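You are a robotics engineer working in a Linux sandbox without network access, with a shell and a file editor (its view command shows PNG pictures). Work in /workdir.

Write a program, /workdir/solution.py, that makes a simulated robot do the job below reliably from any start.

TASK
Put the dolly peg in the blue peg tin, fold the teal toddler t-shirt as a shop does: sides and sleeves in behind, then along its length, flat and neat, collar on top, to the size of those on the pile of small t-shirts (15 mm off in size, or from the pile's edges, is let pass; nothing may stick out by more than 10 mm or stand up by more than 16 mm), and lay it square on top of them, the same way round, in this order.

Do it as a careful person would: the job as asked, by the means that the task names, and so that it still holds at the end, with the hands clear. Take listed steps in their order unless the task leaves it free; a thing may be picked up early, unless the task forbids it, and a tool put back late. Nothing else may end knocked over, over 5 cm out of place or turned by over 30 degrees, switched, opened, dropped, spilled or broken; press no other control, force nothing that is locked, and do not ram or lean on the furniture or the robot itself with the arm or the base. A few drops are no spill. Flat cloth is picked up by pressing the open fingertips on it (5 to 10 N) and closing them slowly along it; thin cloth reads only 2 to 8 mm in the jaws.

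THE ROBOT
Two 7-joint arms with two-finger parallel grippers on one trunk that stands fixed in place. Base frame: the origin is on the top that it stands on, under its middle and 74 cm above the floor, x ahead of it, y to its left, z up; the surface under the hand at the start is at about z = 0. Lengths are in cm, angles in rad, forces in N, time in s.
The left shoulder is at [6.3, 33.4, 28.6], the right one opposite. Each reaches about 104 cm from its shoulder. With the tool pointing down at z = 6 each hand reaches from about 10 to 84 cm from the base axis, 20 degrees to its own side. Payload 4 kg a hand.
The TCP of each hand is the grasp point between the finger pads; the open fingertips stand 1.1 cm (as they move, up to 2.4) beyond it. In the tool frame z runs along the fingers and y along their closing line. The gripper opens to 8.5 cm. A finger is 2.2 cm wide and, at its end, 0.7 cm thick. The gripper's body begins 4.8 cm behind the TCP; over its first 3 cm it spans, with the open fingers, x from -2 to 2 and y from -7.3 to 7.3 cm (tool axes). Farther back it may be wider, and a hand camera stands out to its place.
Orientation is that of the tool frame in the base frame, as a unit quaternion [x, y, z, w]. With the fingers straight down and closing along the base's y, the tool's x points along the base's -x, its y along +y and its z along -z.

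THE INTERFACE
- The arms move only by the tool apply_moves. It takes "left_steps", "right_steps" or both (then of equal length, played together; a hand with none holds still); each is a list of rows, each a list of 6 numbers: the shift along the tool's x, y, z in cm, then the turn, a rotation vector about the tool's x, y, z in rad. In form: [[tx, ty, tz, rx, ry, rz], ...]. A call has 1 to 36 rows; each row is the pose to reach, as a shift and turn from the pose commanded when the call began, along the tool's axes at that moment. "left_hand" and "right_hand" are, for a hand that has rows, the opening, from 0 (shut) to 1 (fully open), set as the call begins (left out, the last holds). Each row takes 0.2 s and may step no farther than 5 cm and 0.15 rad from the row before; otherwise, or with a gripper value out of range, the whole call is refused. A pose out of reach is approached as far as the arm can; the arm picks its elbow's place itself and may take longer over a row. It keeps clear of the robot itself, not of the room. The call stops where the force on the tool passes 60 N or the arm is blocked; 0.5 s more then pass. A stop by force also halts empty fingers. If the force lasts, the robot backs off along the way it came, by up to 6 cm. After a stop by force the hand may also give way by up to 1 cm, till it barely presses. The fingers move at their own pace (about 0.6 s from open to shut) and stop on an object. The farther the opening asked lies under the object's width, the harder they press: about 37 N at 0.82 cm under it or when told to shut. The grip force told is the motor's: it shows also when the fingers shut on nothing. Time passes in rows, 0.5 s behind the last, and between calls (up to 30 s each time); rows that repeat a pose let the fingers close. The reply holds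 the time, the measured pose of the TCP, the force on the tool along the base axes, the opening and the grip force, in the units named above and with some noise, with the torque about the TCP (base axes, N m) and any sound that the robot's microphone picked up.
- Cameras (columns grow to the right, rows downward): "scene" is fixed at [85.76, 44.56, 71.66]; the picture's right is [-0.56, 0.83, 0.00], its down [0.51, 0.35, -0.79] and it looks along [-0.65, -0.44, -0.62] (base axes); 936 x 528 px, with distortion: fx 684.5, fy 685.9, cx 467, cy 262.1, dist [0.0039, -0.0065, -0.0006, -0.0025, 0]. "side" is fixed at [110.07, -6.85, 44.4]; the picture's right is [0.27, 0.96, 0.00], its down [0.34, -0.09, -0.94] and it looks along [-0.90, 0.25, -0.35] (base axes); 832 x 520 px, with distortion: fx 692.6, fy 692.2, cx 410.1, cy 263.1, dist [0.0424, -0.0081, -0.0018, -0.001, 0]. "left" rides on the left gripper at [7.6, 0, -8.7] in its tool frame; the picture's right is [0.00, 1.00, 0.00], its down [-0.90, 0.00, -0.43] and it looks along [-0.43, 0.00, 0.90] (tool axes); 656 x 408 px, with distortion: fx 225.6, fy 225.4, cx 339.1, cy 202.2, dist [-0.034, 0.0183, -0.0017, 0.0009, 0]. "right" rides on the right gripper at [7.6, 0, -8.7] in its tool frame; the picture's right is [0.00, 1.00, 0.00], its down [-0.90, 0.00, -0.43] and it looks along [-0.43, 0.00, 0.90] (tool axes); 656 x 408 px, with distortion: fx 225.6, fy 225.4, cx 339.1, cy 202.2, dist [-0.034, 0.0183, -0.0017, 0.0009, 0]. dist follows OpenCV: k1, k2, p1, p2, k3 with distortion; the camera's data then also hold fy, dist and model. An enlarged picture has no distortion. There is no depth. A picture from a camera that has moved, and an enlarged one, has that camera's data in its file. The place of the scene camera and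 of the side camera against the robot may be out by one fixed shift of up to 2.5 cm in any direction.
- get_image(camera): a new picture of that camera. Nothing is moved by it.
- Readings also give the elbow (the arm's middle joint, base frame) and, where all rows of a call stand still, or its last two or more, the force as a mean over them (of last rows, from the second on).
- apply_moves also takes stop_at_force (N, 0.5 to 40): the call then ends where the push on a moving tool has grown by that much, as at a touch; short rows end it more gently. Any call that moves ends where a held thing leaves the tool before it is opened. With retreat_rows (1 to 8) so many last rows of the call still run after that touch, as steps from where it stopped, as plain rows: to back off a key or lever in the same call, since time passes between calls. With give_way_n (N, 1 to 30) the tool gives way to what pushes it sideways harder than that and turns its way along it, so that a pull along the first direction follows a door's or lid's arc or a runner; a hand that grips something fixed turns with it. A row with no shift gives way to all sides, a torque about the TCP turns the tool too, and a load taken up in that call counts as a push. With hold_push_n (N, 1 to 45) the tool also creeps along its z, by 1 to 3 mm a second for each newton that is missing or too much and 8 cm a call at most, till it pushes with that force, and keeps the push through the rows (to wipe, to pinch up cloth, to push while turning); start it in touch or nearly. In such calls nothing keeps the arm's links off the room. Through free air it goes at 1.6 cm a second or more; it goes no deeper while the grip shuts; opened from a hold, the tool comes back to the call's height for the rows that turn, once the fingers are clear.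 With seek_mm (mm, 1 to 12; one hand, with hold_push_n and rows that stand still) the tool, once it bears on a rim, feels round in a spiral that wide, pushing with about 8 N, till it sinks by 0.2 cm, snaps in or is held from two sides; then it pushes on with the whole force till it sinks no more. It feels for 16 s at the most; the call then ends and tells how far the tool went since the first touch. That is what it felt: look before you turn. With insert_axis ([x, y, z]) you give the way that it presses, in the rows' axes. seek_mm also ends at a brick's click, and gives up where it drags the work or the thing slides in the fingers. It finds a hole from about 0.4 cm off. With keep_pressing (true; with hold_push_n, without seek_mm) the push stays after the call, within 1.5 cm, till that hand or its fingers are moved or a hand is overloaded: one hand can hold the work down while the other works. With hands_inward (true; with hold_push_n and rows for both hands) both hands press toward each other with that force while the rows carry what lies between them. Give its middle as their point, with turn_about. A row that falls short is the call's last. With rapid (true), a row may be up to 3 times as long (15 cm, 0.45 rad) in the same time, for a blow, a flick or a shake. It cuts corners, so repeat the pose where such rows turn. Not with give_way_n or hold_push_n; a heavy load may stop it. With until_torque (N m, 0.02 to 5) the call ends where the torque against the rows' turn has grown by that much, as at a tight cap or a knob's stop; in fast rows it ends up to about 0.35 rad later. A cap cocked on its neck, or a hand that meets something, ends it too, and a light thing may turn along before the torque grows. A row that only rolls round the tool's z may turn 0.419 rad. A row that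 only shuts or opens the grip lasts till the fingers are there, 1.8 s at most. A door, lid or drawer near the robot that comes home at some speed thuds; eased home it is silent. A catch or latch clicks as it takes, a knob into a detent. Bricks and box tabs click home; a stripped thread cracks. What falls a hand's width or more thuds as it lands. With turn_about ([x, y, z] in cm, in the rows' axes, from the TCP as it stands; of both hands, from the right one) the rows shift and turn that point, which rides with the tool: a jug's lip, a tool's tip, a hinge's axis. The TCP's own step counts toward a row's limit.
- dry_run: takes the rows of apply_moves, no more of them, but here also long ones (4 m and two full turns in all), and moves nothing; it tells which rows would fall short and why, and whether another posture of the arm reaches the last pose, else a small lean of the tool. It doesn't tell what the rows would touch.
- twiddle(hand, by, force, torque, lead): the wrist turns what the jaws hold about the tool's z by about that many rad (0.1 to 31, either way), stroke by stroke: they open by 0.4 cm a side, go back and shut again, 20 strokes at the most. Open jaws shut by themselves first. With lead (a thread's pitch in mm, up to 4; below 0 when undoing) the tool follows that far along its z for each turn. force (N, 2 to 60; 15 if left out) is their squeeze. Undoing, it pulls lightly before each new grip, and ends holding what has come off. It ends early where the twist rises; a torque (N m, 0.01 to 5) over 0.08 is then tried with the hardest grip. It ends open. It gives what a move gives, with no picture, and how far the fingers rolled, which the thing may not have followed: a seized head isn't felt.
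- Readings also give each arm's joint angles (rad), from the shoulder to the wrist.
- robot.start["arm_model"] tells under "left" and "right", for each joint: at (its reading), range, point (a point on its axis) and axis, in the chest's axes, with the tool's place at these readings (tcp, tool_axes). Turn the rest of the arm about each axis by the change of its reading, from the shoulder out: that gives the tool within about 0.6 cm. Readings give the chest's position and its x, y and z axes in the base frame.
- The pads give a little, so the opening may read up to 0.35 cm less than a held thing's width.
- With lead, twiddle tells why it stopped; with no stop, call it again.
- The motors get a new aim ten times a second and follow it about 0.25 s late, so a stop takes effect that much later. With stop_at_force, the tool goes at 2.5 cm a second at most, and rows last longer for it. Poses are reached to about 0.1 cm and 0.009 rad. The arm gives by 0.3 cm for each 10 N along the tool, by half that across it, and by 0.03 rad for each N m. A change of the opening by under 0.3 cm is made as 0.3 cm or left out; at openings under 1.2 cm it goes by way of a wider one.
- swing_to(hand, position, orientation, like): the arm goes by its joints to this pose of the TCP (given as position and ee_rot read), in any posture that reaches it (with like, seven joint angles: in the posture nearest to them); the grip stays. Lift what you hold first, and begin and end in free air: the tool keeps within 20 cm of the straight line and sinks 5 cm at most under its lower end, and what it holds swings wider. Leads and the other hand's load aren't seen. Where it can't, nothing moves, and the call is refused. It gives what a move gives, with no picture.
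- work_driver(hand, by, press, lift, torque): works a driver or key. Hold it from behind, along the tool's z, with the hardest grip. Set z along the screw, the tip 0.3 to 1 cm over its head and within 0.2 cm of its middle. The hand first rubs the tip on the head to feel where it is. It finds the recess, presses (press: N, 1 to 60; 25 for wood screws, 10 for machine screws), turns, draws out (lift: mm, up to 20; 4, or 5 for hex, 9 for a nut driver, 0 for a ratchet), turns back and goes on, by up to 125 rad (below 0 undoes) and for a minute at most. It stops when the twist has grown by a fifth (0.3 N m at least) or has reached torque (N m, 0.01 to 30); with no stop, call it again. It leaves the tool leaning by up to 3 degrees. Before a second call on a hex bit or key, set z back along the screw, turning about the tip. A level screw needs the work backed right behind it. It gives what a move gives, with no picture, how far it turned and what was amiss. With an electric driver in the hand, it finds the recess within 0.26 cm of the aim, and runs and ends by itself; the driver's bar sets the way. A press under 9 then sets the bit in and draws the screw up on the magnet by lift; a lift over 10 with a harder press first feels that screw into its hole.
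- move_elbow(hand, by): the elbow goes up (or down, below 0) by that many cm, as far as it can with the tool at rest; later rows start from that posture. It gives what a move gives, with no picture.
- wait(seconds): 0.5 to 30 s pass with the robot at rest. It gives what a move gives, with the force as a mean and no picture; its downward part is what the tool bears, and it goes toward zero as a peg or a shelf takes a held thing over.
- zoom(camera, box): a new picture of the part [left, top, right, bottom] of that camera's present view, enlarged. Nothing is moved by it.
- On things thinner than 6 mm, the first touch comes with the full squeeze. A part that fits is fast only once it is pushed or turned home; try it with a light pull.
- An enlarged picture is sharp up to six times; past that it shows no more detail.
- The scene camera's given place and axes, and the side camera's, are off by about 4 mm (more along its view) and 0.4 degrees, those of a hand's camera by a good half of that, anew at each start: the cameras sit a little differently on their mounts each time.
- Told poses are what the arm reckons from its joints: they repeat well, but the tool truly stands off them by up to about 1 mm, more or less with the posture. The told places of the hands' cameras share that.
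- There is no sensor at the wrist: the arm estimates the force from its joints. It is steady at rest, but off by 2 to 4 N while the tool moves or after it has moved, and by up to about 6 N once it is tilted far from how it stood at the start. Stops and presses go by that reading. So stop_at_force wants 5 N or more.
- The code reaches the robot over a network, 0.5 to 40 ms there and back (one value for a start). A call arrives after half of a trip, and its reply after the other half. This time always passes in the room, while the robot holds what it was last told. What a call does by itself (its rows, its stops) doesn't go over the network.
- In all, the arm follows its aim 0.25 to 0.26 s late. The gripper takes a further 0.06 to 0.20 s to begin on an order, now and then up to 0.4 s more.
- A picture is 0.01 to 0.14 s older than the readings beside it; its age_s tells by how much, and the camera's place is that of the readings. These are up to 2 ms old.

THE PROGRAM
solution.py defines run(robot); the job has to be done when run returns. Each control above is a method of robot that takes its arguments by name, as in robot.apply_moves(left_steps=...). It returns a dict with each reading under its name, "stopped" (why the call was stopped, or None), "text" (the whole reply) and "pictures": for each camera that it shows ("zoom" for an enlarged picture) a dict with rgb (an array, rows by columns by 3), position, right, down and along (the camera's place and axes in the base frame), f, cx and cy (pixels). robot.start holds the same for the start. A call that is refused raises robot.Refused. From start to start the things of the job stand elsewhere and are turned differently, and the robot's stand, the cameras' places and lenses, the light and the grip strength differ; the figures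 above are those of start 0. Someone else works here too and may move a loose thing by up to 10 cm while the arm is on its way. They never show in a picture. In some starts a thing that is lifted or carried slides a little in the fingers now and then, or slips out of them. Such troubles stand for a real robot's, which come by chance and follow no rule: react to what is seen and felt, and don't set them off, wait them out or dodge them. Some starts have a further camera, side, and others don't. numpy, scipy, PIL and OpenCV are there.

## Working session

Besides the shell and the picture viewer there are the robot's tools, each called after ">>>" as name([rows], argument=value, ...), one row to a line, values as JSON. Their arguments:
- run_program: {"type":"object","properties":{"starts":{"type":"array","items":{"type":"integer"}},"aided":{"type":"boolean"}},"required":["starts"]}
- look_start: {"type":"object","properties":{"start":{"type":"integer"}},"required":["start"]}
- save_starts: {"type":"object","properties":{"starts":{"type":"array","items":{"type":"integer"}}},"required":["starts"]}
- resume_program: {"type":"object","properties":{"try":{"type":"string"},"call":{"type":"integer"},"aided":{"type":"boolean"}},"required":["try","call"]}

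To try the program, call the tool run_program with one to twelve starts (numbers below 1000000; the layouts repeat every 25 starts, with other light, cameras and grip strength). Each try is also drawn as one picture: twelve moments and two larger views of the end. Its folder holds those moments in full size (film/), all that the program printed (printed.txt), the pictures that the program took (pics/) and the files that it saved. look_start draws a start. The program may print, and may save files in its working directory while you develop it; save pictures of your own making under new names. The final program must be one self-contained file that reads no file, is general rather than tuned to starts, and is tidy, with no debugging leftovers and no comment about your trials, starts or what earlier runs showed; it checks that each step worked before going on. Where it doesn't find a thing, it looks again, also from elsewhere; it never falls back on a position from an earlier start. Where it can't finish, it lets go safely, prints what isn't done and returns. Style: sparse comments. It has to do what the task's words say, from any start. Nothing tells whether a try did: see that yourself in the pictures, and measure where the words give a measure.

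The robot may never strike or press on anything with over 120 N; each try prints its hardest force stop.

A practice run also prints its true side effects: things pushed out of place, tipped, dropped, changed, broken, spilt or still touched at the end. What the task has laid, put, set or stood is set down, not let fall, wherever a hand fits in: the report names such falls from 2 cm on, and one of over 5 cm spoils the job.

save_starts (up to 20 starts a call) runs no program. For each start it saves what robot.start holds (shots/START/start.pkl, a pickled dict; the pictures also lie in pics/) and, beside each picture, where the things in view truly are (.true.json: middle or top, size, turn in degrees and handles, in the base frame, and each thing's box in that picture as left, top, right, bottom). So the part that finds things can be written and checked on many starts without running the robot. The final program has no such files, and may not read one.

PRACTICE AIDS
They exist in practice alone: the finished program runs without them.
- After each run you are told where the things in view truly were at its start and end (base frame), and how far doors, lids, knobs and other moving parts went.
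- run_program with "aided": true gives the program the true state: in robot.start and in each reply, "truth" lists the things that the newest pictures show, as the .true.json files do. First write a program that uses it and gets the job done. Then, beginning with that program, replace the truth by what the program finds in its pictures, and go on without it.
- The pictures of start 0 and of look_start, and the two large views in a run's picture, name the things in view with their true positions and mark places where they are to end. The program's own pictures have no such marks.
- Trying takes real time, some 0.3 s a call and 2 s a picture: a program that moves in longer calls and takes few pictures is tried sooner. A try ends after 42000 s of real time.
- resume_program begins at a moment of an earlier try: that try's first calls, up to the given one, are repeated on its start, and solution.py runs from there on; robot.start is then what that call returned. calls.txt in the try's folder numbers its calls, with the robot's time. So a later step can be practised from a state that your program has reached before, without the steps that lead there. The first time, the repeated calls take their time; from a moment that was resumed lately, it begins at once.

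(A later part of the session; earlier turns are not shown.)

View /workdir/v/s.jpg

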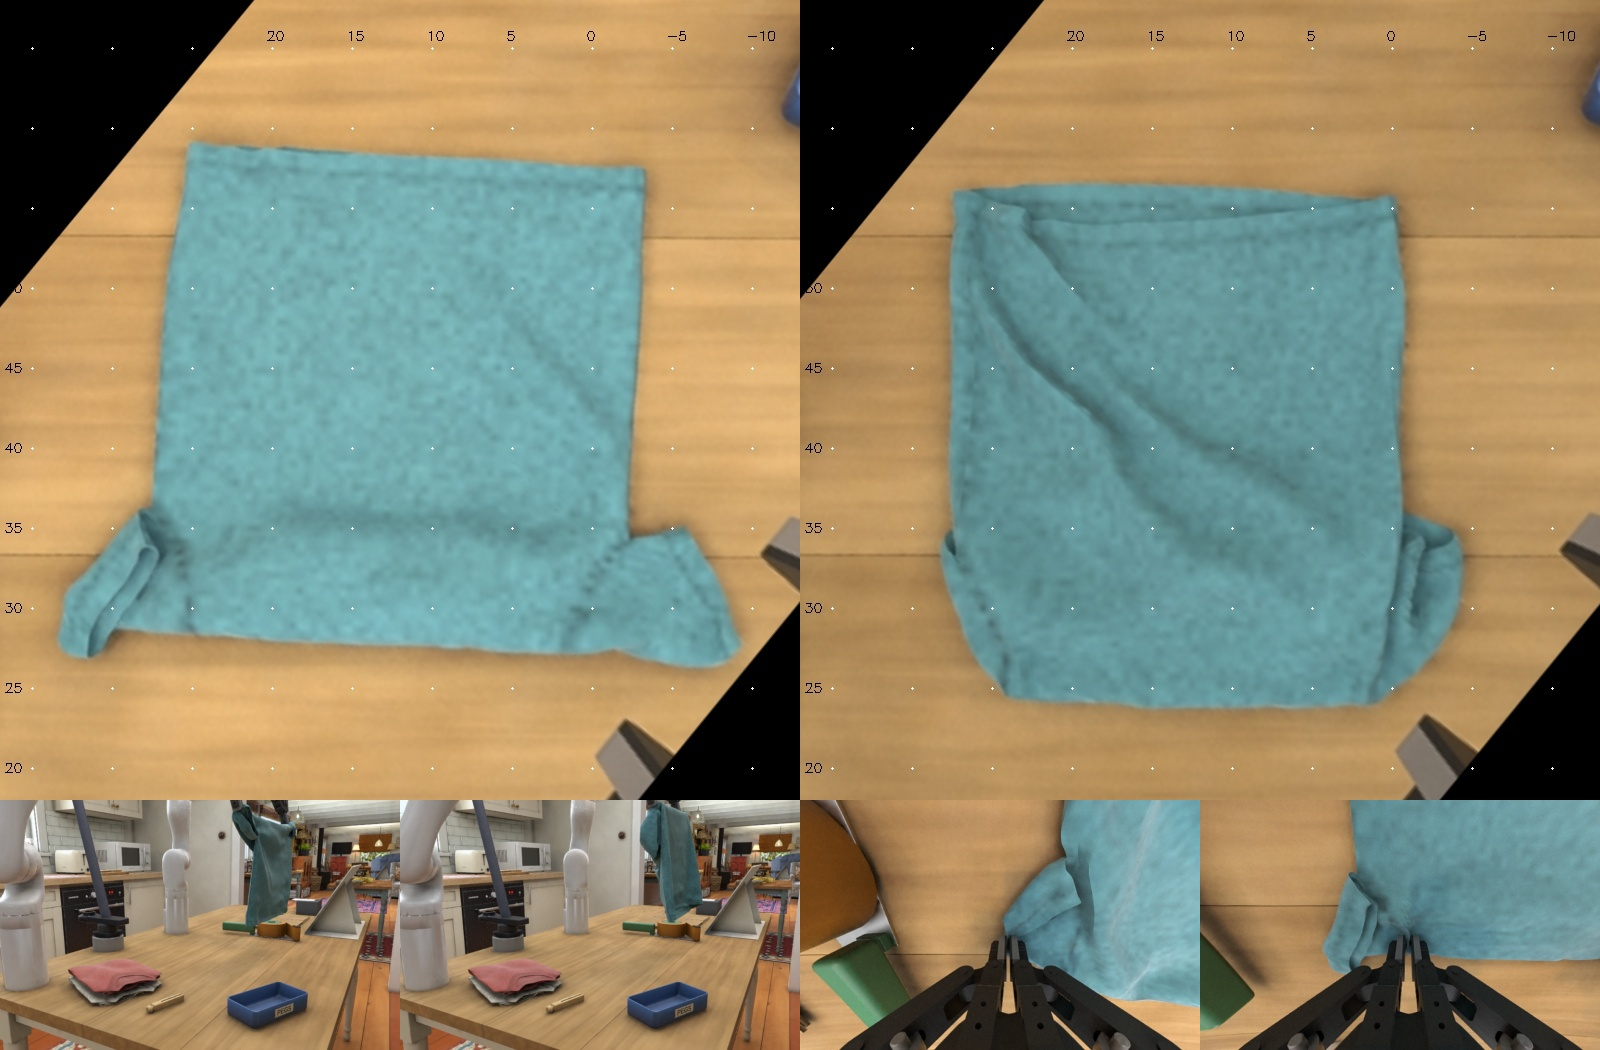

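```bash
cd /workdir; ls; ls dev runs; cat dev/base.py dev/kin.py dev/mid.py dev/dbg.py dev/mk.sh
```

```text
dev
pics
runs
shots
solution.py
start0
v
dev:
base.py
dbg.py
e1.py
e2.py
e3.py
e4.py
e5.py
geo.py
kin.py
m2.py
mid.py
mk.sh
mont.py
sheet.py

runs:
003_start18
004_start12
004_start18
004_start24
005_start12
005_start18
005_start2
005_start22
005_start24
005_start37
005_start43
005_start49
006_start43
007_start43
008_start43
import math
import numpy as np
import cv2
from scipy.spatial.transform import Rotation as Rot, Slerp

SIDES = ("left", "right")
UP = np.array([0.0, 0.0, 1.0])


def unit(v):
    v = np.asarray(v, float)
    return v / (np.linalg.norm(v) + 1e-12)


def at(p, z):
    return np.array([p[0], p[1], z], float)


def down(yaw=0.0):
    """Fingers straight down; the hand's camera looks toward the heading yaw."""
    return Rot.from_euler("z", yaw) * Rot.from_quat([0, 1, 0, 0])


def tool(z, x):
    z = unit(z)
    x = unit(np.asarray(x, float) - z * np.dot(x, z))
    return Rot.from_matrix(np.stack([x, np.cross(z, x), z], 1))


class Bot:
    def __init__(self, robot):
        self.robot = robot
        self.last = robot.start
        self.cmd = {s: self.pose(s) for s in SIDES}

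    def pose(self, s):
        return np.array(self.last[s + "_position"], float), Rot.from_quat(self.last[s + "_ee_rot"])

    def pos(self, s):
        return self.pose(s)[0]

    def width(self, s):
        return self.last[s + "_width"]

    def force(self, s):
        return np.array(self.last[s + "_ft_force"], float)

    def play(self, paths, grip=None, **opts):
        n = len(next(iter(paths.values())))
        for i in range(0, n, 36):
            args = dict(opts)
            for s, path in paths.items():
                p0, r0 = self.cmd[s]
                args[s + "_steps"] = [
                    [round(float(v), 4) for v in (*r0.inv().apply(p - p0), *(r0.inv() * r).as_rotvec())]
                    for p, r in path[i:i + 36]]
                if grip and s in grip:
                    args[s + "_hand"] = float(np.clip(grip[s] / 8.5, 0, 1))
            self.last = self.robot.apply_moves(**args)
            cut = bool(self.last["stopped"]) or "out of reach" in self.last["text"]
            for s, path in paths.items():
                end = path[i:i + 36][-1]
                off = np.linalg.norm(end[0] - self.pos(s))
                self.cmd[s] = self.pose(s) if cut or off > 1.5 or "hold_push_n" in opts else end
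            if cut:
                return False
        return True

    def move(self, goals, step=3.5, turn=0.12, grip=None, rest=0, **opts):
        """goals: side -> pose or list of poses (position, rotation or None); both hands keep in step."""
        goals = {s: g if isinstance(g, list) else [g] for s, g in goals.items()}
        now = {s: self.cmd[s] for s in goals}
        paths = {s: [] for s in goals}
        for k in range(len(next(iter(goals.values())))):
            to = {s: (np.array(g[k][0], float), now[s][1] if g[k][1] is None else g[k][1]) for s, g in goals.items()}
            n = max(max(np.linalg.norm(to[s][0] - now[s][0]) / step,
                        (now[s][1].inv() * to[s][1]).magnitude() / turn) for s in goals)
            n = max(1, math.ceil(n))
            for s in goals:
                rv = (now[s][1].inv() * to[s][1]).as_rotvec()
                for t in np.arange(1, n + 1) / n:
                    paths[s].append((now[s][0] + t * (to[s][0] - now[s][0]), now[s][1] * Rot.from_rotvec(t * rv)))
            now = to
        for s in goals:
            paths[s] += [now[s]] * rest
        return self.play(paths, grip, **opts)

    def grip(self, grip, rows=1, **opts):
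        return self.play({s: [self.cmd[s]] * rows for s in grip}, grip, **opts)

    def picture(self, cam):
        return self.robot.get_image(camera=cam)["pictures"][cam]


class Arm:
    """Forward and inverse kinematics from the robot's own arm model."""

    def __init__(self, model, chest):
        self.q0 = np.array(model["at"])
        self.range = np.array(model["range"])
        self.points = np.array(model["point"]) + chest
        self.axes = np.array([unit(a) for a in model["axis"]])
        self.tcp = np.array(model["tcp"]) + chest
        self.rot = Rot.from_matrix(np.array(model["tool_axes"]).T).as_matrix()

    def forward(self, q):
        r, t = np.eye(3), np.zeros(3)
        points, axes = np.empty((7, 3)), np.empty((7, 3))
        for i in range(7):
            points[i], axes[i] = r @ self.points[i] + t, r @ self.axes[i]
            turn = cv2.Rodrigues(axes[i] * (q[i] - self.q0[i]))[0]
            r, t = turn @ r, turn @ (t - points[i]) + points[i]
        return r @ self.tcp + t, r @ self.rot, points, axes

    def inverse(self, p, rot, q, rounds=40):
        q, goal = np.array(q, float), rot.as_matrix()
        for _ in range(rounds):
            tcp, r, points, axes = self.forward(q)
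            err = np.r_[(p - tcp) / 30, cv2.Rodrigues(goal @ r.T)[0].ravel()]
            if np.linalg.norm(err) < 2e-3:
                return q
            jac = np.vstack([np.cross(axes, tcp - points).T / 30, axes.T])
            dq = jac.T @ np.linalg.solve(jac @ jac.T + 2e-3 * np.eye(6), err)
            q += dq * min(1, 0.4 / np.abs(dq).max())
        return None

BASE = {"left": np.array([6.0, 33.0, 0.0]), "right": np.array([6.0, -33.0, 0.0])}
OTHER = {"left": "right", "right": "left"}
CAM_AT = np.array([7.6, 0, -8.7])


def wrap(a):
    return (a + math.pi) % (2 * math.pi) - math.pi


def heading(v):
    return math.atan2(v[1], v[0])


def along(a):
    return np.array([math.cos(a), math.sin(a), 0.0])


def inward(s, p):
    """The yaw at which the wrist is in the middle of its range over p."""
    return heading(BASE[s] - at(p, 0))


def easy_yaw(s, p, yaw):
    return min((yaw, yaw + math.pi), key=lambda a: abs(wrap(a - inward(s, p))))


def arm_of(b, s):
    import pickle
    d = b.robot.start if "arm_model" in b.robot.start else pickle.load(open('/workdir/shots/0/start.pkl', 'rb'))
    return Arm(d["arm_model"][s], np.array(d["chest position"]))


def swing(b, s, p, r):
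    az = heading(at(p, 0) - BASE[s]) * (-1 if s == "left" else 1)
    q = arm_of(b, s).inverse(np.array(p, float), r, [az, 0.4, 0, 1.4, 0, 1.3, 0], 100)
    q = [az, 0.4, 0, 1.4, 0, 1.3, 0] if q is None else wrap(q)
    b.last = b.robot.swing_to(hand=s, position=[float(v) for v in p], orientation=[float(v) for v in r.as_quat()], like=[float(v) for v in q])
    b.cmd[s] = b.pose(s)


def look_pose(eye, target, yaw):
    """Tool pose with the camera at eye and the target above the fingers in its picture."""
    ray = unit(np.asarray(target, float) - eye)
    r = tool(ray, -along(yaw)) * Rot.from_euler("y", 0.10)
    return eye - r.apply(CAM_AT), r


def look(b, s, target, h=52, back=8):
    yaw = inward(s, target)
    return look_pose(at(target, h) + along(yaw) * back, at(target, 0), yaw)


def project(pic, pts):
    d = np.asarray(pts, float) - pic["position"]
    z = d @ pic["along"]
    z = np.where(z < 1, np.nan, z)
    x, y = d @ pic["right"] / z, d @ pic["down"] / z
    k = pic.get("dist")
    if k is not None:
        r2 = x * x + y * y
        g = 1 + k[0] * r2 + k[1] * r2 * r2 + k[4] * r2 ** 3
        x, y = x * g + 2 * k[2] * x * y + k[3] * (r2 + 2 * x * x), y * g + k[2] * (r2 + 2 * y * y) + 2 * k[3] * x * y
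    return np.stack([pic["cx"] + pic["f"] * x, pic["cy"] + pic.get("fy", pic["f"]) * y], -1)


def zoom_on(b, s, c, half=28):
    pic = b.picture(s)
    uv = project(pic, [at(c, 0) + half * along(a) for a in np.arange(12) * math.pi / 6])
    h, w = pic["rgb"].shape[:2]
    lo, hi = np.clip(np.nanmin(uv, 0), 0, [w - 9, h - 9]), np.clip(np.nanmax(uv, 0), 9, [w, h])
    return b.robot.zoom(camera=s, box=[int(lo[0]), int(lo[1]), int(hi[0]), int(hi[1])])["pictures"]["zoom"]


def pinch(b, targets, opening=4.0, push=7, top=9):
    b.move({s: [(at(p, max(top, min(b.cmd[s][0][2], 14))), down(y)), (at(p, 4.2), None)] for s, (p, y) in targets.items()}, grip={s: opening for s in targets}, step=4.5, turn=.145)
    for s, (p, y) in targets.items():
        b.move({s: (at(p, 1.2), None)}, step=0.5, stop_at_force=push)
    show(b, 'touch')
    b.grip({s: 0 for s in targets}, 1)
    show(b, 'shut')


def lean(s, p, r, a):
    out = unit(at(p, 0) - BASE[s])
    return Rot.from_rotvec(np.cross(out, UP) * a) * r


def go(b, *ws, **k):
    k = dict(dict(step=4.5, turn=.145), **k)
    return b.move({s: [w[s] for w in ws] for s in ws[0]}, **k)


class Top:
    def __init__(self, pic, c, half=30, s=10, z=0.4):
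        self.c, self.half, self.s = np.array(c[:2], float), half, s
        g = half - (np.arange(2 * half * s) + .5) / s
        X, Y = np.meshgrid(c[0] + g, c[1] + g, indexing="ij")
        uv = np.nan_to_num(project(pic, np.stack([X, Y, X * 0 + z], -1)), nan=-9).astype(np.float32)
        self.rgb = cv2.remap(pic["rgb"], uv[..., 0], uv[..., 1], cv2.INTER_LINEAR)
        f = cv2.GaussianBlur(self.rgb, (0, 0), 1).astype(float) + 1
        m = ((f[..., 1] / f[..., 0] > 1.08) & (f[..., 2] / f[..., 0] > 1.0) & (f[..., 2] / f[..., 1] < 1.35) & (f[..., 1] > 35)).astype(np.uint8)
        m = cv2.morphologyEx(m, cv2.MORPH_OPEN, np.ones((3, 3)))
        cs = cv2.findContours(m, cv2.RETR_EXTERNAL, cv2.CHAIN_APPROX_NONE)[0]
        self.cont = max(cs, key=cv2.contourArea)[:, 0]
        self.area = cv2.contourArea(self.cont) / s / s
        self.edge = np.stack([c[0] + half - (self.cont[:, 1] + .5) / s, c[1] + half - (self.cont[:, 0] + .5) / s, 0 * self.cont[:, 0]], 1)

    def near(self, p):
        return self.edge[np.argmin(np.linalg.norm(self.edge - at(p, 0), axis=1))]

    def far(self, d, p=None, r=5):
        e = self.edge if p is None else self.edge[np.linalg.norm(self.edge - at(p, 0), axis=1) < r]
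        return e[np.argmax(e @ at(d, 0))]


def scan(b, c, tag, s="right"):
    o = OTHER[s]
    park = np.array([42, 48 if o == "left" else -48, 28.])
    up = lambda h: (b.cmd[h][0] * [1, 1, 0] + [0, 0, max(b.cmd[h][0][2], 12)], None)
    go(b, {s: up(s), o: up(o)}, {s: look(b, s, c), o: (park, down(inward(o, park)))}, step=4.9, grip={s: 8.5} if b.cmd[s][0][2] > 8 else None)
    show(b, 'look ' + tag)
    pic = zoom_on(b, s, c)
    t = Top(pic, c)
    im = Top(pic, c, 25, 16).rgb[:, :, ::-1].copy()
    for x in range(-50, 100, 5):
        for y in range(-50, 100, 5):
            q = (int((c[1] + 25 - y) * 16), int((c[0] + 25 - x) * 16))
            cv2.circle(im, q, 1, (255, 255, 255), -1)
            cv2.putText(im, str(y), (q[0] - 6, 40), 0, .45, (0, 0, 0), 1); cv2.putText(im, str(x), (4, q[1] + 4), 0, .45, (0, 0, 0), 1)
    cv2.imwrite(f'top_{tag}.jpg', im)
    log('area', round(t.area), 'box', t.edge.min(0)[:2].round(1), t.edge.max(0)[:2].round(1), tee(b) and {k: v for k, v in tee(b).items() if k not in ('own_corners', 'neck', 'name')})
    return t


def pinch2(b, targets, opening=2.5, z=2.45, top=9):
    """position-based press"""
    b.move({s: [(at(p, max(top, min(b.cmd[s][0][2], 14))), r), (at(p, 4.0), None)] for s, (p, r) in targets.items()}, grip={s: opening for s in targets}, step=4.8, turn=.145)
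    b.move({s: (at(p, z), None) for s, (p, r) in targets.items()}, step=0.8)
    show(b, 'press')
    b.move({s: (at(p, z + .05), None) for s, (p, r) in targets.items()}, step=0.02, grip={s: 0 for s in targets})
    show(b, 'shut')
import time,os,re
T0=time.time()
def log(*a):
    with open('log.txt','a') as f: print(*a,file=f)
def runno():
    return int(re.search(r'runs/(\d+)',os.getcwd()).group(1))
def startno():
    m=re.search(r'start(\d+)',os.getcwd()); return int(m.group(1)) if m else -1
def tru(b):
    return {t['name']:t for t in b.last.get('truth') or []}
def tee(b):
    return tru(b).get('teal toddler t-shirt')
def show(b,tag):
    L=b.last; t=tee(b)
    s=f"[{time.time()-T0:6.0f}r {L['time']:6.1f}s] {tag} {'STOP ' if L['stopped'] else ''}"
    for h in SIDES:
        s+=f" | {h[0]} {L[h+'_position']} w{L[h+'_width']} g{L[h+'_gripper_force']} F{L[h+'_ft_force']}"
    if t: s+=f"\n        tee {t['own_corners']} neck {t['neck']} top {t['top_z']} open {t['lies_open']}"
    extra=[l for l in L['text'].split('\n') if not re.match(r'(time|left_|right_|chest|left joints|right joints)',l)]
    extra=[l[:170] for l in extra if 'as much as was asked' not in l]
    if extra: s+='\n        '+' / '.join(extra)
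    log(s)
def snap(b,*cams):
    for c in cams or ('scene','side'):
        if c in b.robot.start['pictures'] or c in SIDES or c=='scene' or c=='side':
            b.picture(c)
cd /workdir; cat dev/base.py dev/kin.py dev/mid.py dev/dbg.py "$@" > solution.py; python3 -c "import ast;ast.parse(open('solution.py').read())"
```

```bash
cd /workdir; cat dev/e4.py dev/e5.py dev/geo.py dev/sheet.py; ls runs/008_start43 runs/008_start43/pics | head -80; cat runs/008_start43/calls.txt | cut -c1-150
```

```text
def lean(s,p,r,a):
    out=unit(at(p,0)-BASE[s])
    return Rot.from_rotvec(np.cross(out,UP)*a)*r
def run(robot):
    b=Bot(robot); v=runno()%2; log('variant',v)
    p=b.pos('left')
    b.move({'left':(at(p,2.8),None)}); b.grip({'left':4}); show(b,'open')
    b.picture('left')
    oc=np.array(tee(b)['own_corners']); H1,H2=at(oc[0],0),at(oc[1],0)
    h=unit(H1-H2); n=np.cross(h,UP)
    pl,pr=H1-2*h+2*n,H2+2*h+2*n
    if v==0: yl,yr=easy_yaw('left',pl,heading(n)),easy_yaw('right',pr,heading(n))
    else: yl,yr=heading(h),heading(h)
    b.move({'left':[(at(p,12),None),(at(pl,14),down(yl))],'right':[b.cmd['right'],(at(pr,14),down(yr))]},step=4.8,turn=.145); show(b,'over')
    pinch(b,{'left':(pl,yl),'right':(pr,yr)},opening=3)
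    snap(b,'left','right','side')
    d=np.linalg.norm(pl-pr)/2+0.5
    da=wrap(math.pi/2-heading(h))
    rl,rr=down(yl+da),down(yr+da)
    tilt=Rot.from_euler('y',-0.5)
    P=lambda x,z,t:{'left':([x,12+d,z],t*rl),'right':([x,12-d,z],t*rr)}
    def go(*ws,**k): b.move({s:[w[s] for w in ws] for s in SIDES},step=4.5,turn=.145,**k)
    I=Rot.identity()
    go(P(40,25,I),P(32,48,tilt),rest=3); show(b,'hang')
    snap(b)
    go(P(26,40,tilt),P(30,33,tilt),P(58,6,I),P(60,2.9,I)); show(b,'laid')
    snap(b)
    b.grip({'left':3,'right':3}); show(b,'open')
    b.move({'left':[([60,12+d,12],None),([40,45,30],None)],'right':[([60,12-d,12],None),look(b,'right',[42,12,0])]},step=4.8,turn=.145); show(b,'look')
    zoom_on(b,'right',[42,12,0]); snap(b)
def run(robot):
    b=Bot(robot); C=[43,12]
    I=Rot.identity(); R=down(math.pi); tilt=Rot.from_euler('y',-0.3)
    pl,pr=np.array([34.6,29.6,0]),np.array([35.8,-3.7,0])
    pinch2(b,{'left':(pl,R),'right':(pr,R)})
    snap(b,'left','right')
    P=lambda x,z,d,t=I:{'left':([x,12+d,z],t*R),'right':([x,12-d,z],t*R)}
    go(b,P(36,12,17.5),P(48,42,19.5,tilt),rest=2); show(b,'hang')
    snap(b)
    go(b,P(56,34,19.5,tilt),P(28,5,19.5),P(26,2.8,20)); show(b,'laid')
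    b.move({s:(b.cmd[s][0]+[0,0,.05],None) for s in SIDES},step=.02,grip={'left':3,'right':3}); show(b,'open')
    t=scan(b,C,'ss')
    oc=np.array(tee(b)['own_corners']); neck=at(tee(b)['neck'],0); hem=at(oc[:2].mean(0),0)
    u=unit(neck-hem); w=np.cross(u,UP)
    pts={}
    for s,k in (('left',1),('right',-1)):
        e=t.edge[np.abs((t.edge-neck)@w-k*10.5)<.3]; e=e[np.argmax(e@u)]
        pts[s]=(e-0.8*u,R)
    log(pts['left'][0],pts['right'][0])
    pinch2(b,pts)
    snap(b,'left','right')
    go(b,P(pts['left'][0][0],12,10.5),P(48,44,10.8,tilt),rest=2); show(b,'hang')
    snap(b)
    go(b,P(58,37,10.8,tilt),P(27,5,10.8),P(25,2.8,10.8)); show(b,'laid')
    b.move({s:(b.cmd[s][0]+[0,0,.05],None) for s in SIDES},step=.02,grip={'left':3,'right':3}); show(b,'open')
    t=scan(b,C,'sh')
import numpy as np,cv2,pickle,json
def project(pic,P):
    P=np.asarray(P,float); d=P-np.asarray(pic['position'])
    z=d@np.asarray(pic['along']); z=np.where(z<1e-3,np.nan,z)
    x=d@np.asarray(pic['right'])/z; y=d@np.asarray(pic['down'])/z
    k=pic.get('dist')
    if k is not None:
        r2=x*x+y*y; g=1+k[0]*r2+k[1]*r2*r2+k[4]*r2**3
        x,y=x*g+2*k[2]*x*y+k[3]*(r2+2*x*x), y*g+k[2]*(r2+2*y*y)+2*k[3]*x*y
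    return np.stack([pic['cx']+pic['f']*x,pic['cy']+pic.get('fy',pic['f'])*y],-1)
def top(pic,box=(-30,90,-70,70),s=4,z=0):
    xs=np.arange(box[1],box[0],-1/s); ys=np.arange(box[3],box[2],-1/s)
    X,Y=np.meshgrid(xs,ys,indexing='ij')
    uv=np.nan_to_num(project(pic,np.stack([X,Y,X*0+z],-1)),nan=-9).astype(np.float32)
    return cv2.remap(pic['rgb'],uv[...,0],uv[...,1],cv2.INTER_LINEAR)
def truth(s):
    T={}
    for c in ('scene','side','left','right'):
        try:
            for t in json.load(open(f'/workdir/shots/{s}/pics/000_{c}.true.json'))['things']: T[t['name']]=t
        except Exception as e: pass
    return T
def loadpic(f):
    f=f[:-4] if f.endswith('.png') else f
    p=json.load(open(f+'.json'))
    for k in ('position','right','down','along','dist'):
        if k in p: p[k]=np.array(p[k])
    p['rgb']=cv2.imread(f+'.png')[:,:,::-1].copy()
    return p
def topgrid(pic,c,half=26,s=16,z=0.3):
    box=(c[0]-half,c[0]+half,c[1]-half,c[1]+half)
    im=top(pic,box,s,z)[:,:,::-1].copy()
    for x in range(int(np.ceil(box[0]/5))*5,int(box[1])+1,5):
        r=int((box[1]-x)*s); cv2.line(im,(0,r),(8,r),(0,0,0),1); cv2.putText(im,str(x),(9,r+4),0,.4,(0,0,0),1)
        for y in range(int(np.ceil(box[2]/5))*5,int(box[3])+1,5):
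            q=int((box[3]-y)*s); cv2.circle(im,(q,r),1,(255,255,255),-1); cv2.putText(im,str(y),(q-6,12),0,.4,(0,0,0),1)
    return im
import sys,glob,cv2,numpy as np,os
def sheet(files,out,w=620,cols=3):
    ims=[]
    for f in files:
        im=cv2.imread(f); h=int(w*0.61)
        k=min(w/im.shape[1],h/im.shape[0])
        r=cv2.resize(im,None,fx=k,fy=k,interpolation=cv2.INTER_AREA)
        c=np.zeros((h,w,3),np.uint8); c[:r.shape[0],:r.shape[1]]=r[:h,:w]
        p=f.split('/'); t=(p[-3][-12:] if len(p)>2 and p[-2] in('pics','film') else p[-2][-12:] if len(p)>1 else '')+' '+p[-1][:-4]
        cv2.putText(c,t,(4,16),0,.5,(0,0,0),3);cv2.putText(c,t,(4,16),0,.5,(0,255,255),1)
        ims.append(c)
    while len(ims)%cols: ims.append(ims[0]*0)
    cv2.imwrite(out,np.vstack([np.hstack(ims[i:i+cols]) for i in range(0,len(ims),cols)]),[1,88])
if __name__=='__main__':
    a=sys.argv[1:]; w=620;cols=3
    if a[0].isdigit(): cols=int(a[0]); w=int(a[1]); a=a[2:]
    sheet(a,'/workdir/v/s.jpg',w,cols)
runs/008_start43:
calls.txt
film
film.png
log.txt
pics
printed.txt
solution.py
top_sh.jpg
top_ss.jpg

runs/008_start43/pics:
048_side.json
048_side.png
053_left.json
053_left.png
054_right.json
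054_right.png
056_scene.json
056_scene.png
057_side.json
057_side.png
062_right.json
062_right.png
063_zoom.json
063_zoom.png
069_left.json
069_left.png
070_right.json
070_right.png
072_scene.json
072_scene.png
073_side.json
073_side.png
078_right.json
078_right.png
079_zoom.json
079_zoom.png
1 6.9 s swing_to
2 14.1 s swing_to
3 15.7 s apply_moves
4 17.3 s apply_moves
5 19.2 s apply_moves
6 22.5 s apply_moves
7 22.5 s get_image
8 22.5 s get_image
9 26.6 s apply_moves
10 29.4 s apply_moves
11 29.4 s get_image
12 29.4 s zoom
13 29.4 s get_image
14 29.4 s get_image
15 30.1 s apply_moves
16 32.8 s apply_moves
17 32.8 s get_image
18 37.1 s apply_moves
19 38.8 s apply_moves
20 40.3 s apply_moves
21 41.9 s apply_moves
22 44.0 s apply_moves
23 44.0 s get_image
24 44.0 s get_image
25 44.0 s get_image
26 47.6 s apply_moves
27 47.6 s get_image
28 47.6 s get_image
29 51.2 s apply_moves
30 51.2 s get_image
31 51.2 s get_image
32 52.7 s apply_moves
33 58.0 s apply_moves
34 58.0 s get_image
35 58.0 s zoom
36 58.0 s get_image
37 58.0 s get_image
38 61.5 s apply_moves
39 62.4 s apply_moves
40 68.3 s apply_moves
41 68.3 s get_image
42 68.3 s get_image
43 71.4 s apply_moves
44 71.4 s get_image
45 71.4 s get_image
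46 75.5 s apply_moves
47 77.4 s apply_moves
48 79.8 s apply_moves
49 79.8 s get_image
50 79.8 s zoom
51 82.5 s apply_moves
52 83.4 s apply_moves
53 89.3 s apply_moves
54 89.3 s get_image
55 89.3 s get_image
56 92.7 s apply_moves
57 92.7 s get_image
58 92.7 s get_image
59 97.4 s apply_moves
60 98.7 s apply_moves
61 101.1 s apply_moves
62 101.2 s get_image
63 101.2 s zoom
```

```bash
cd /workdir; python3 dev/sheet.py 3 660 runs/008_start43/pics/056_s*.png runs/008_start43/pics/057_side.png runs/008_start43/top_ss.jpg runs/008_start43/pics/072_scene.png runs/008_start43/pics/073_side.png runs/008_start43/top_sh.jpg; cat runs/008_start43/log.txt | cut -c1-260
```

```text
[   336r   62.4s] press  | l [34.58, 29.64, 2.74] w2.56 g1.2 F[0.3, 0.2, 10.5] | r [35.83, -3.75, 2.62] w2.52 g0.0 F[0.3, -1.1, 4.9]
        tee [[57.7, 23.9, 2.2], [58.0, 0.1, 1.5], [35.0, -3.8, 0.1], [33.2, 29.5, 0.6]] neck [26.7, 11.8, 0.7] top 3.3 open 0.76
[   458r   68.3s] shut  | l [34.62, 29.61, 2.76] w0.29 g28.6 F[1.7, -1.2, 8.9] | r [35.84, -3.69, 2.63] w0.43 g3.0 F[0.9, -0.2, 4.2]
        tee [[57.7, 23.9, 2.2], [58.0, 0.1, 1.5], [34.6, -3.9, 0.1], [33.2, 29.5, 0.5]] neck [26.9, 12.1, 0.9] top 2.9 open 0.76
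[   519r   71.4s] hang  | l [48.04, 31.49, 41.93] w0.29 g28.4 F[-1.2, -1.1, -1.7] | r [48.0, -7.58, 42.03] w0.24 g28.6 F[0.1, 0.4, -0.7]
        tee [[51.2, 25.6, 12.7], [49.6, -2.0, 12.7], [47.6, -7.6, 39.1], [47.3, 31.4, 39.4]] neck [47.0, 12.7, 30.6] top 41.0 open 0.2
[   580r   75.5s] laid  | l [28.7, 31.57, 5.68] w0.29 g28.9 F[2.9, -0.7, 0.6] | r [28.05, -7.57, 5.02] w0.24 g28.6 F[0.1, 0.0, -0.1]
        tee [[58.5, 25.0, 0.3], [57.2, -3.3, 0.7], [26.8, -7.6, 2.4], [27.3, 31.5, 3.4]] neck [33.3, 12.2, 0.3] top 4.0 open 0.79
        left hand out of reach, approached as far as the arm can: row 12 (row 12: joint 4 at its end (1 is at the shoulder); short by 1.0 cm and 0.0 rad)
[   601r   77.4s] open  | l [28.68, 31.58, 5.72] w2.95 g0.1 F[2.6, -0.7, -0.8] | r [28.01, -7.6, 5.0] w3.04 g0.0 F[0.2, -0.1, -0.2]
        tee [[58.5, 24.9, 0.3], [57.0, -3.3, 0.6], [27.0, -8.6, 1.1], [27.2, 31.6, 1.7]] neck [33.3, 12.2, 0.2] top 2.8 open 0.8
[   603r   79.8s] look ss  | l [41.85, 47.93, 28.14] w2.95 g0.1 F[1.0, -0.3, -1.9] | r [34.77, 1.81, 41.65] w3.04 g0.1 F[1.1, 0.9, -0.4]
        tee [[58.5, 24.9, 0.3], [57.0, -3.3, 0.6], [27.0, -8.6, 1.1], [27.2, 31.6, 1.7]] neck [33.3, 12.2, 0.2] top 2.8 open 0.8
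area 972 box [26.4 -9.1] [59.  33.2] {'centre': [38.9, 12.1, 0.7], 'corners': [[27.9, 32.3, 1.6], [27.0, -8.6, 1.1], [57.0, -3.3, 0.6], [58.5, 24.9, 0.3]], 'top_z': 2.8, 'lies_open': 0.8}
[29.14869175 23.20426714  0.        ] [28.04869175  2.20426714  0.        ]
[   627r   83.4s] press  | l [29.13, 23.18, 2.74] w2.48 g0.2 F[0.7, 0.7, 9.9] | r [28.02, 2.32, 2.75] w2.56 g0.1 F[0.3, -0.4, 7.2]
        tee [[58.5, 24.9, 0.3], [57.0, -3.3, 0.7], [26.9, -8.3, 1.0], [26.8, 31.3, 1.5]] neck [33.2, 12.2, 0.2] top 2.6 open 0.81
[   756r   89.3s] shut  | l [29.22, 23.13, 2.75] w0.6 g4.3 F[-0.6, -0.7, 10.4] | r [28.04, 2.33, 2.77] w0.2 g22.9 F[1.0, 0.0, 6.0]
        tee [[58.5, 24.9, 0.3], [56.9, -3.4, 0.6], [26.4, -7.2, 1.2], [26.4, 29.8, 1.4]] neck [33.1, 12.3, 0.3] top 2.7 open 0.79
[   803r   92.7s] hang  | l [47.87, 22.68, 44.02] w0.24 g29.3 F[0.4, -2.3, -1.9] | r [48.15, 1.22, 43.93] w0.2 g22.8 F[0.0, 3.3, -1.0]
        tee [[57.2, 24.3, 15.8], [54.9, 0.4, 14.2], [50.9, -0.3, 31.8], [48.3, 26.1, 32.4]] neck [46.7, 12.0, 35.6] top 43.0 open 0.19
[   867r   97.4s] laid  | l [26.27, 22.75, 4.17] w0.24 g28.8 F[0.3, 0.0, -0.9] | r [24.94, 1.22, 2.83] w0.2 g22.9 F[1.3, 1.1, 1.1]
        tee [[55.1, 25.1, 0.4], [55.2, -0.3, 0.7], [32.9, -3.5, 2.3], [32.6, 27.7, 0.2]] neck [28.4, 11.8, 0.2] top 3.3 open 0.74
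        left hand out of reach, approached as far as the arm can: row 14 (row 14: joint 4 at its end (1 is at the shoulder); short by 1.9 cm and 0.0 rad)
[   879r   98.7s] open  | l [26.27, 22.78, 4.17] w3.04 g0.0 F[0.3, 1.4, -1.1] | r [24.94, 1.22, 2.83] w3.0 g0.0 F[0.5, -0.2, 0.7]
        tee [[55.1, 25.1, 0.4], [55.2, -0.3, 0.7], [32.9, -3.9, 1.8], [32.6, 27.7, 0.2]] neck [28.6, 11.5, 0.2] top 3.3 open 0.74
[   885r  101.1s] look sh  | l [42.13, 48.09, 27.87] w3.04 g0.0 F[1.7, -0.4, -2.1] | r [34.62, 1.82, 41.77] w3.0 g0.0 F[0.7, 0.5, 0.4]
        tee [[55.1, 25.1, 0.4], [55.2, -0.3, 0.7], [33.0, -4.0, 1.6], [32.6, 27.7, 0.2]] neck [28.6, 11.5, 0.2] top 3.3 open 0.74
area 917 box [23.8 -4.4] [56.4 28.2] {'centre': [37.1, 12.9, 0.9], 'corners': [[55.5, 27.1, 0.7], [25.9, 24.3, 1.5], [25.3, -1.0, 0.4], [55.2, -0.3, 0.7]], 'top_z': 3.3, 'lies_open': 0.74}
```

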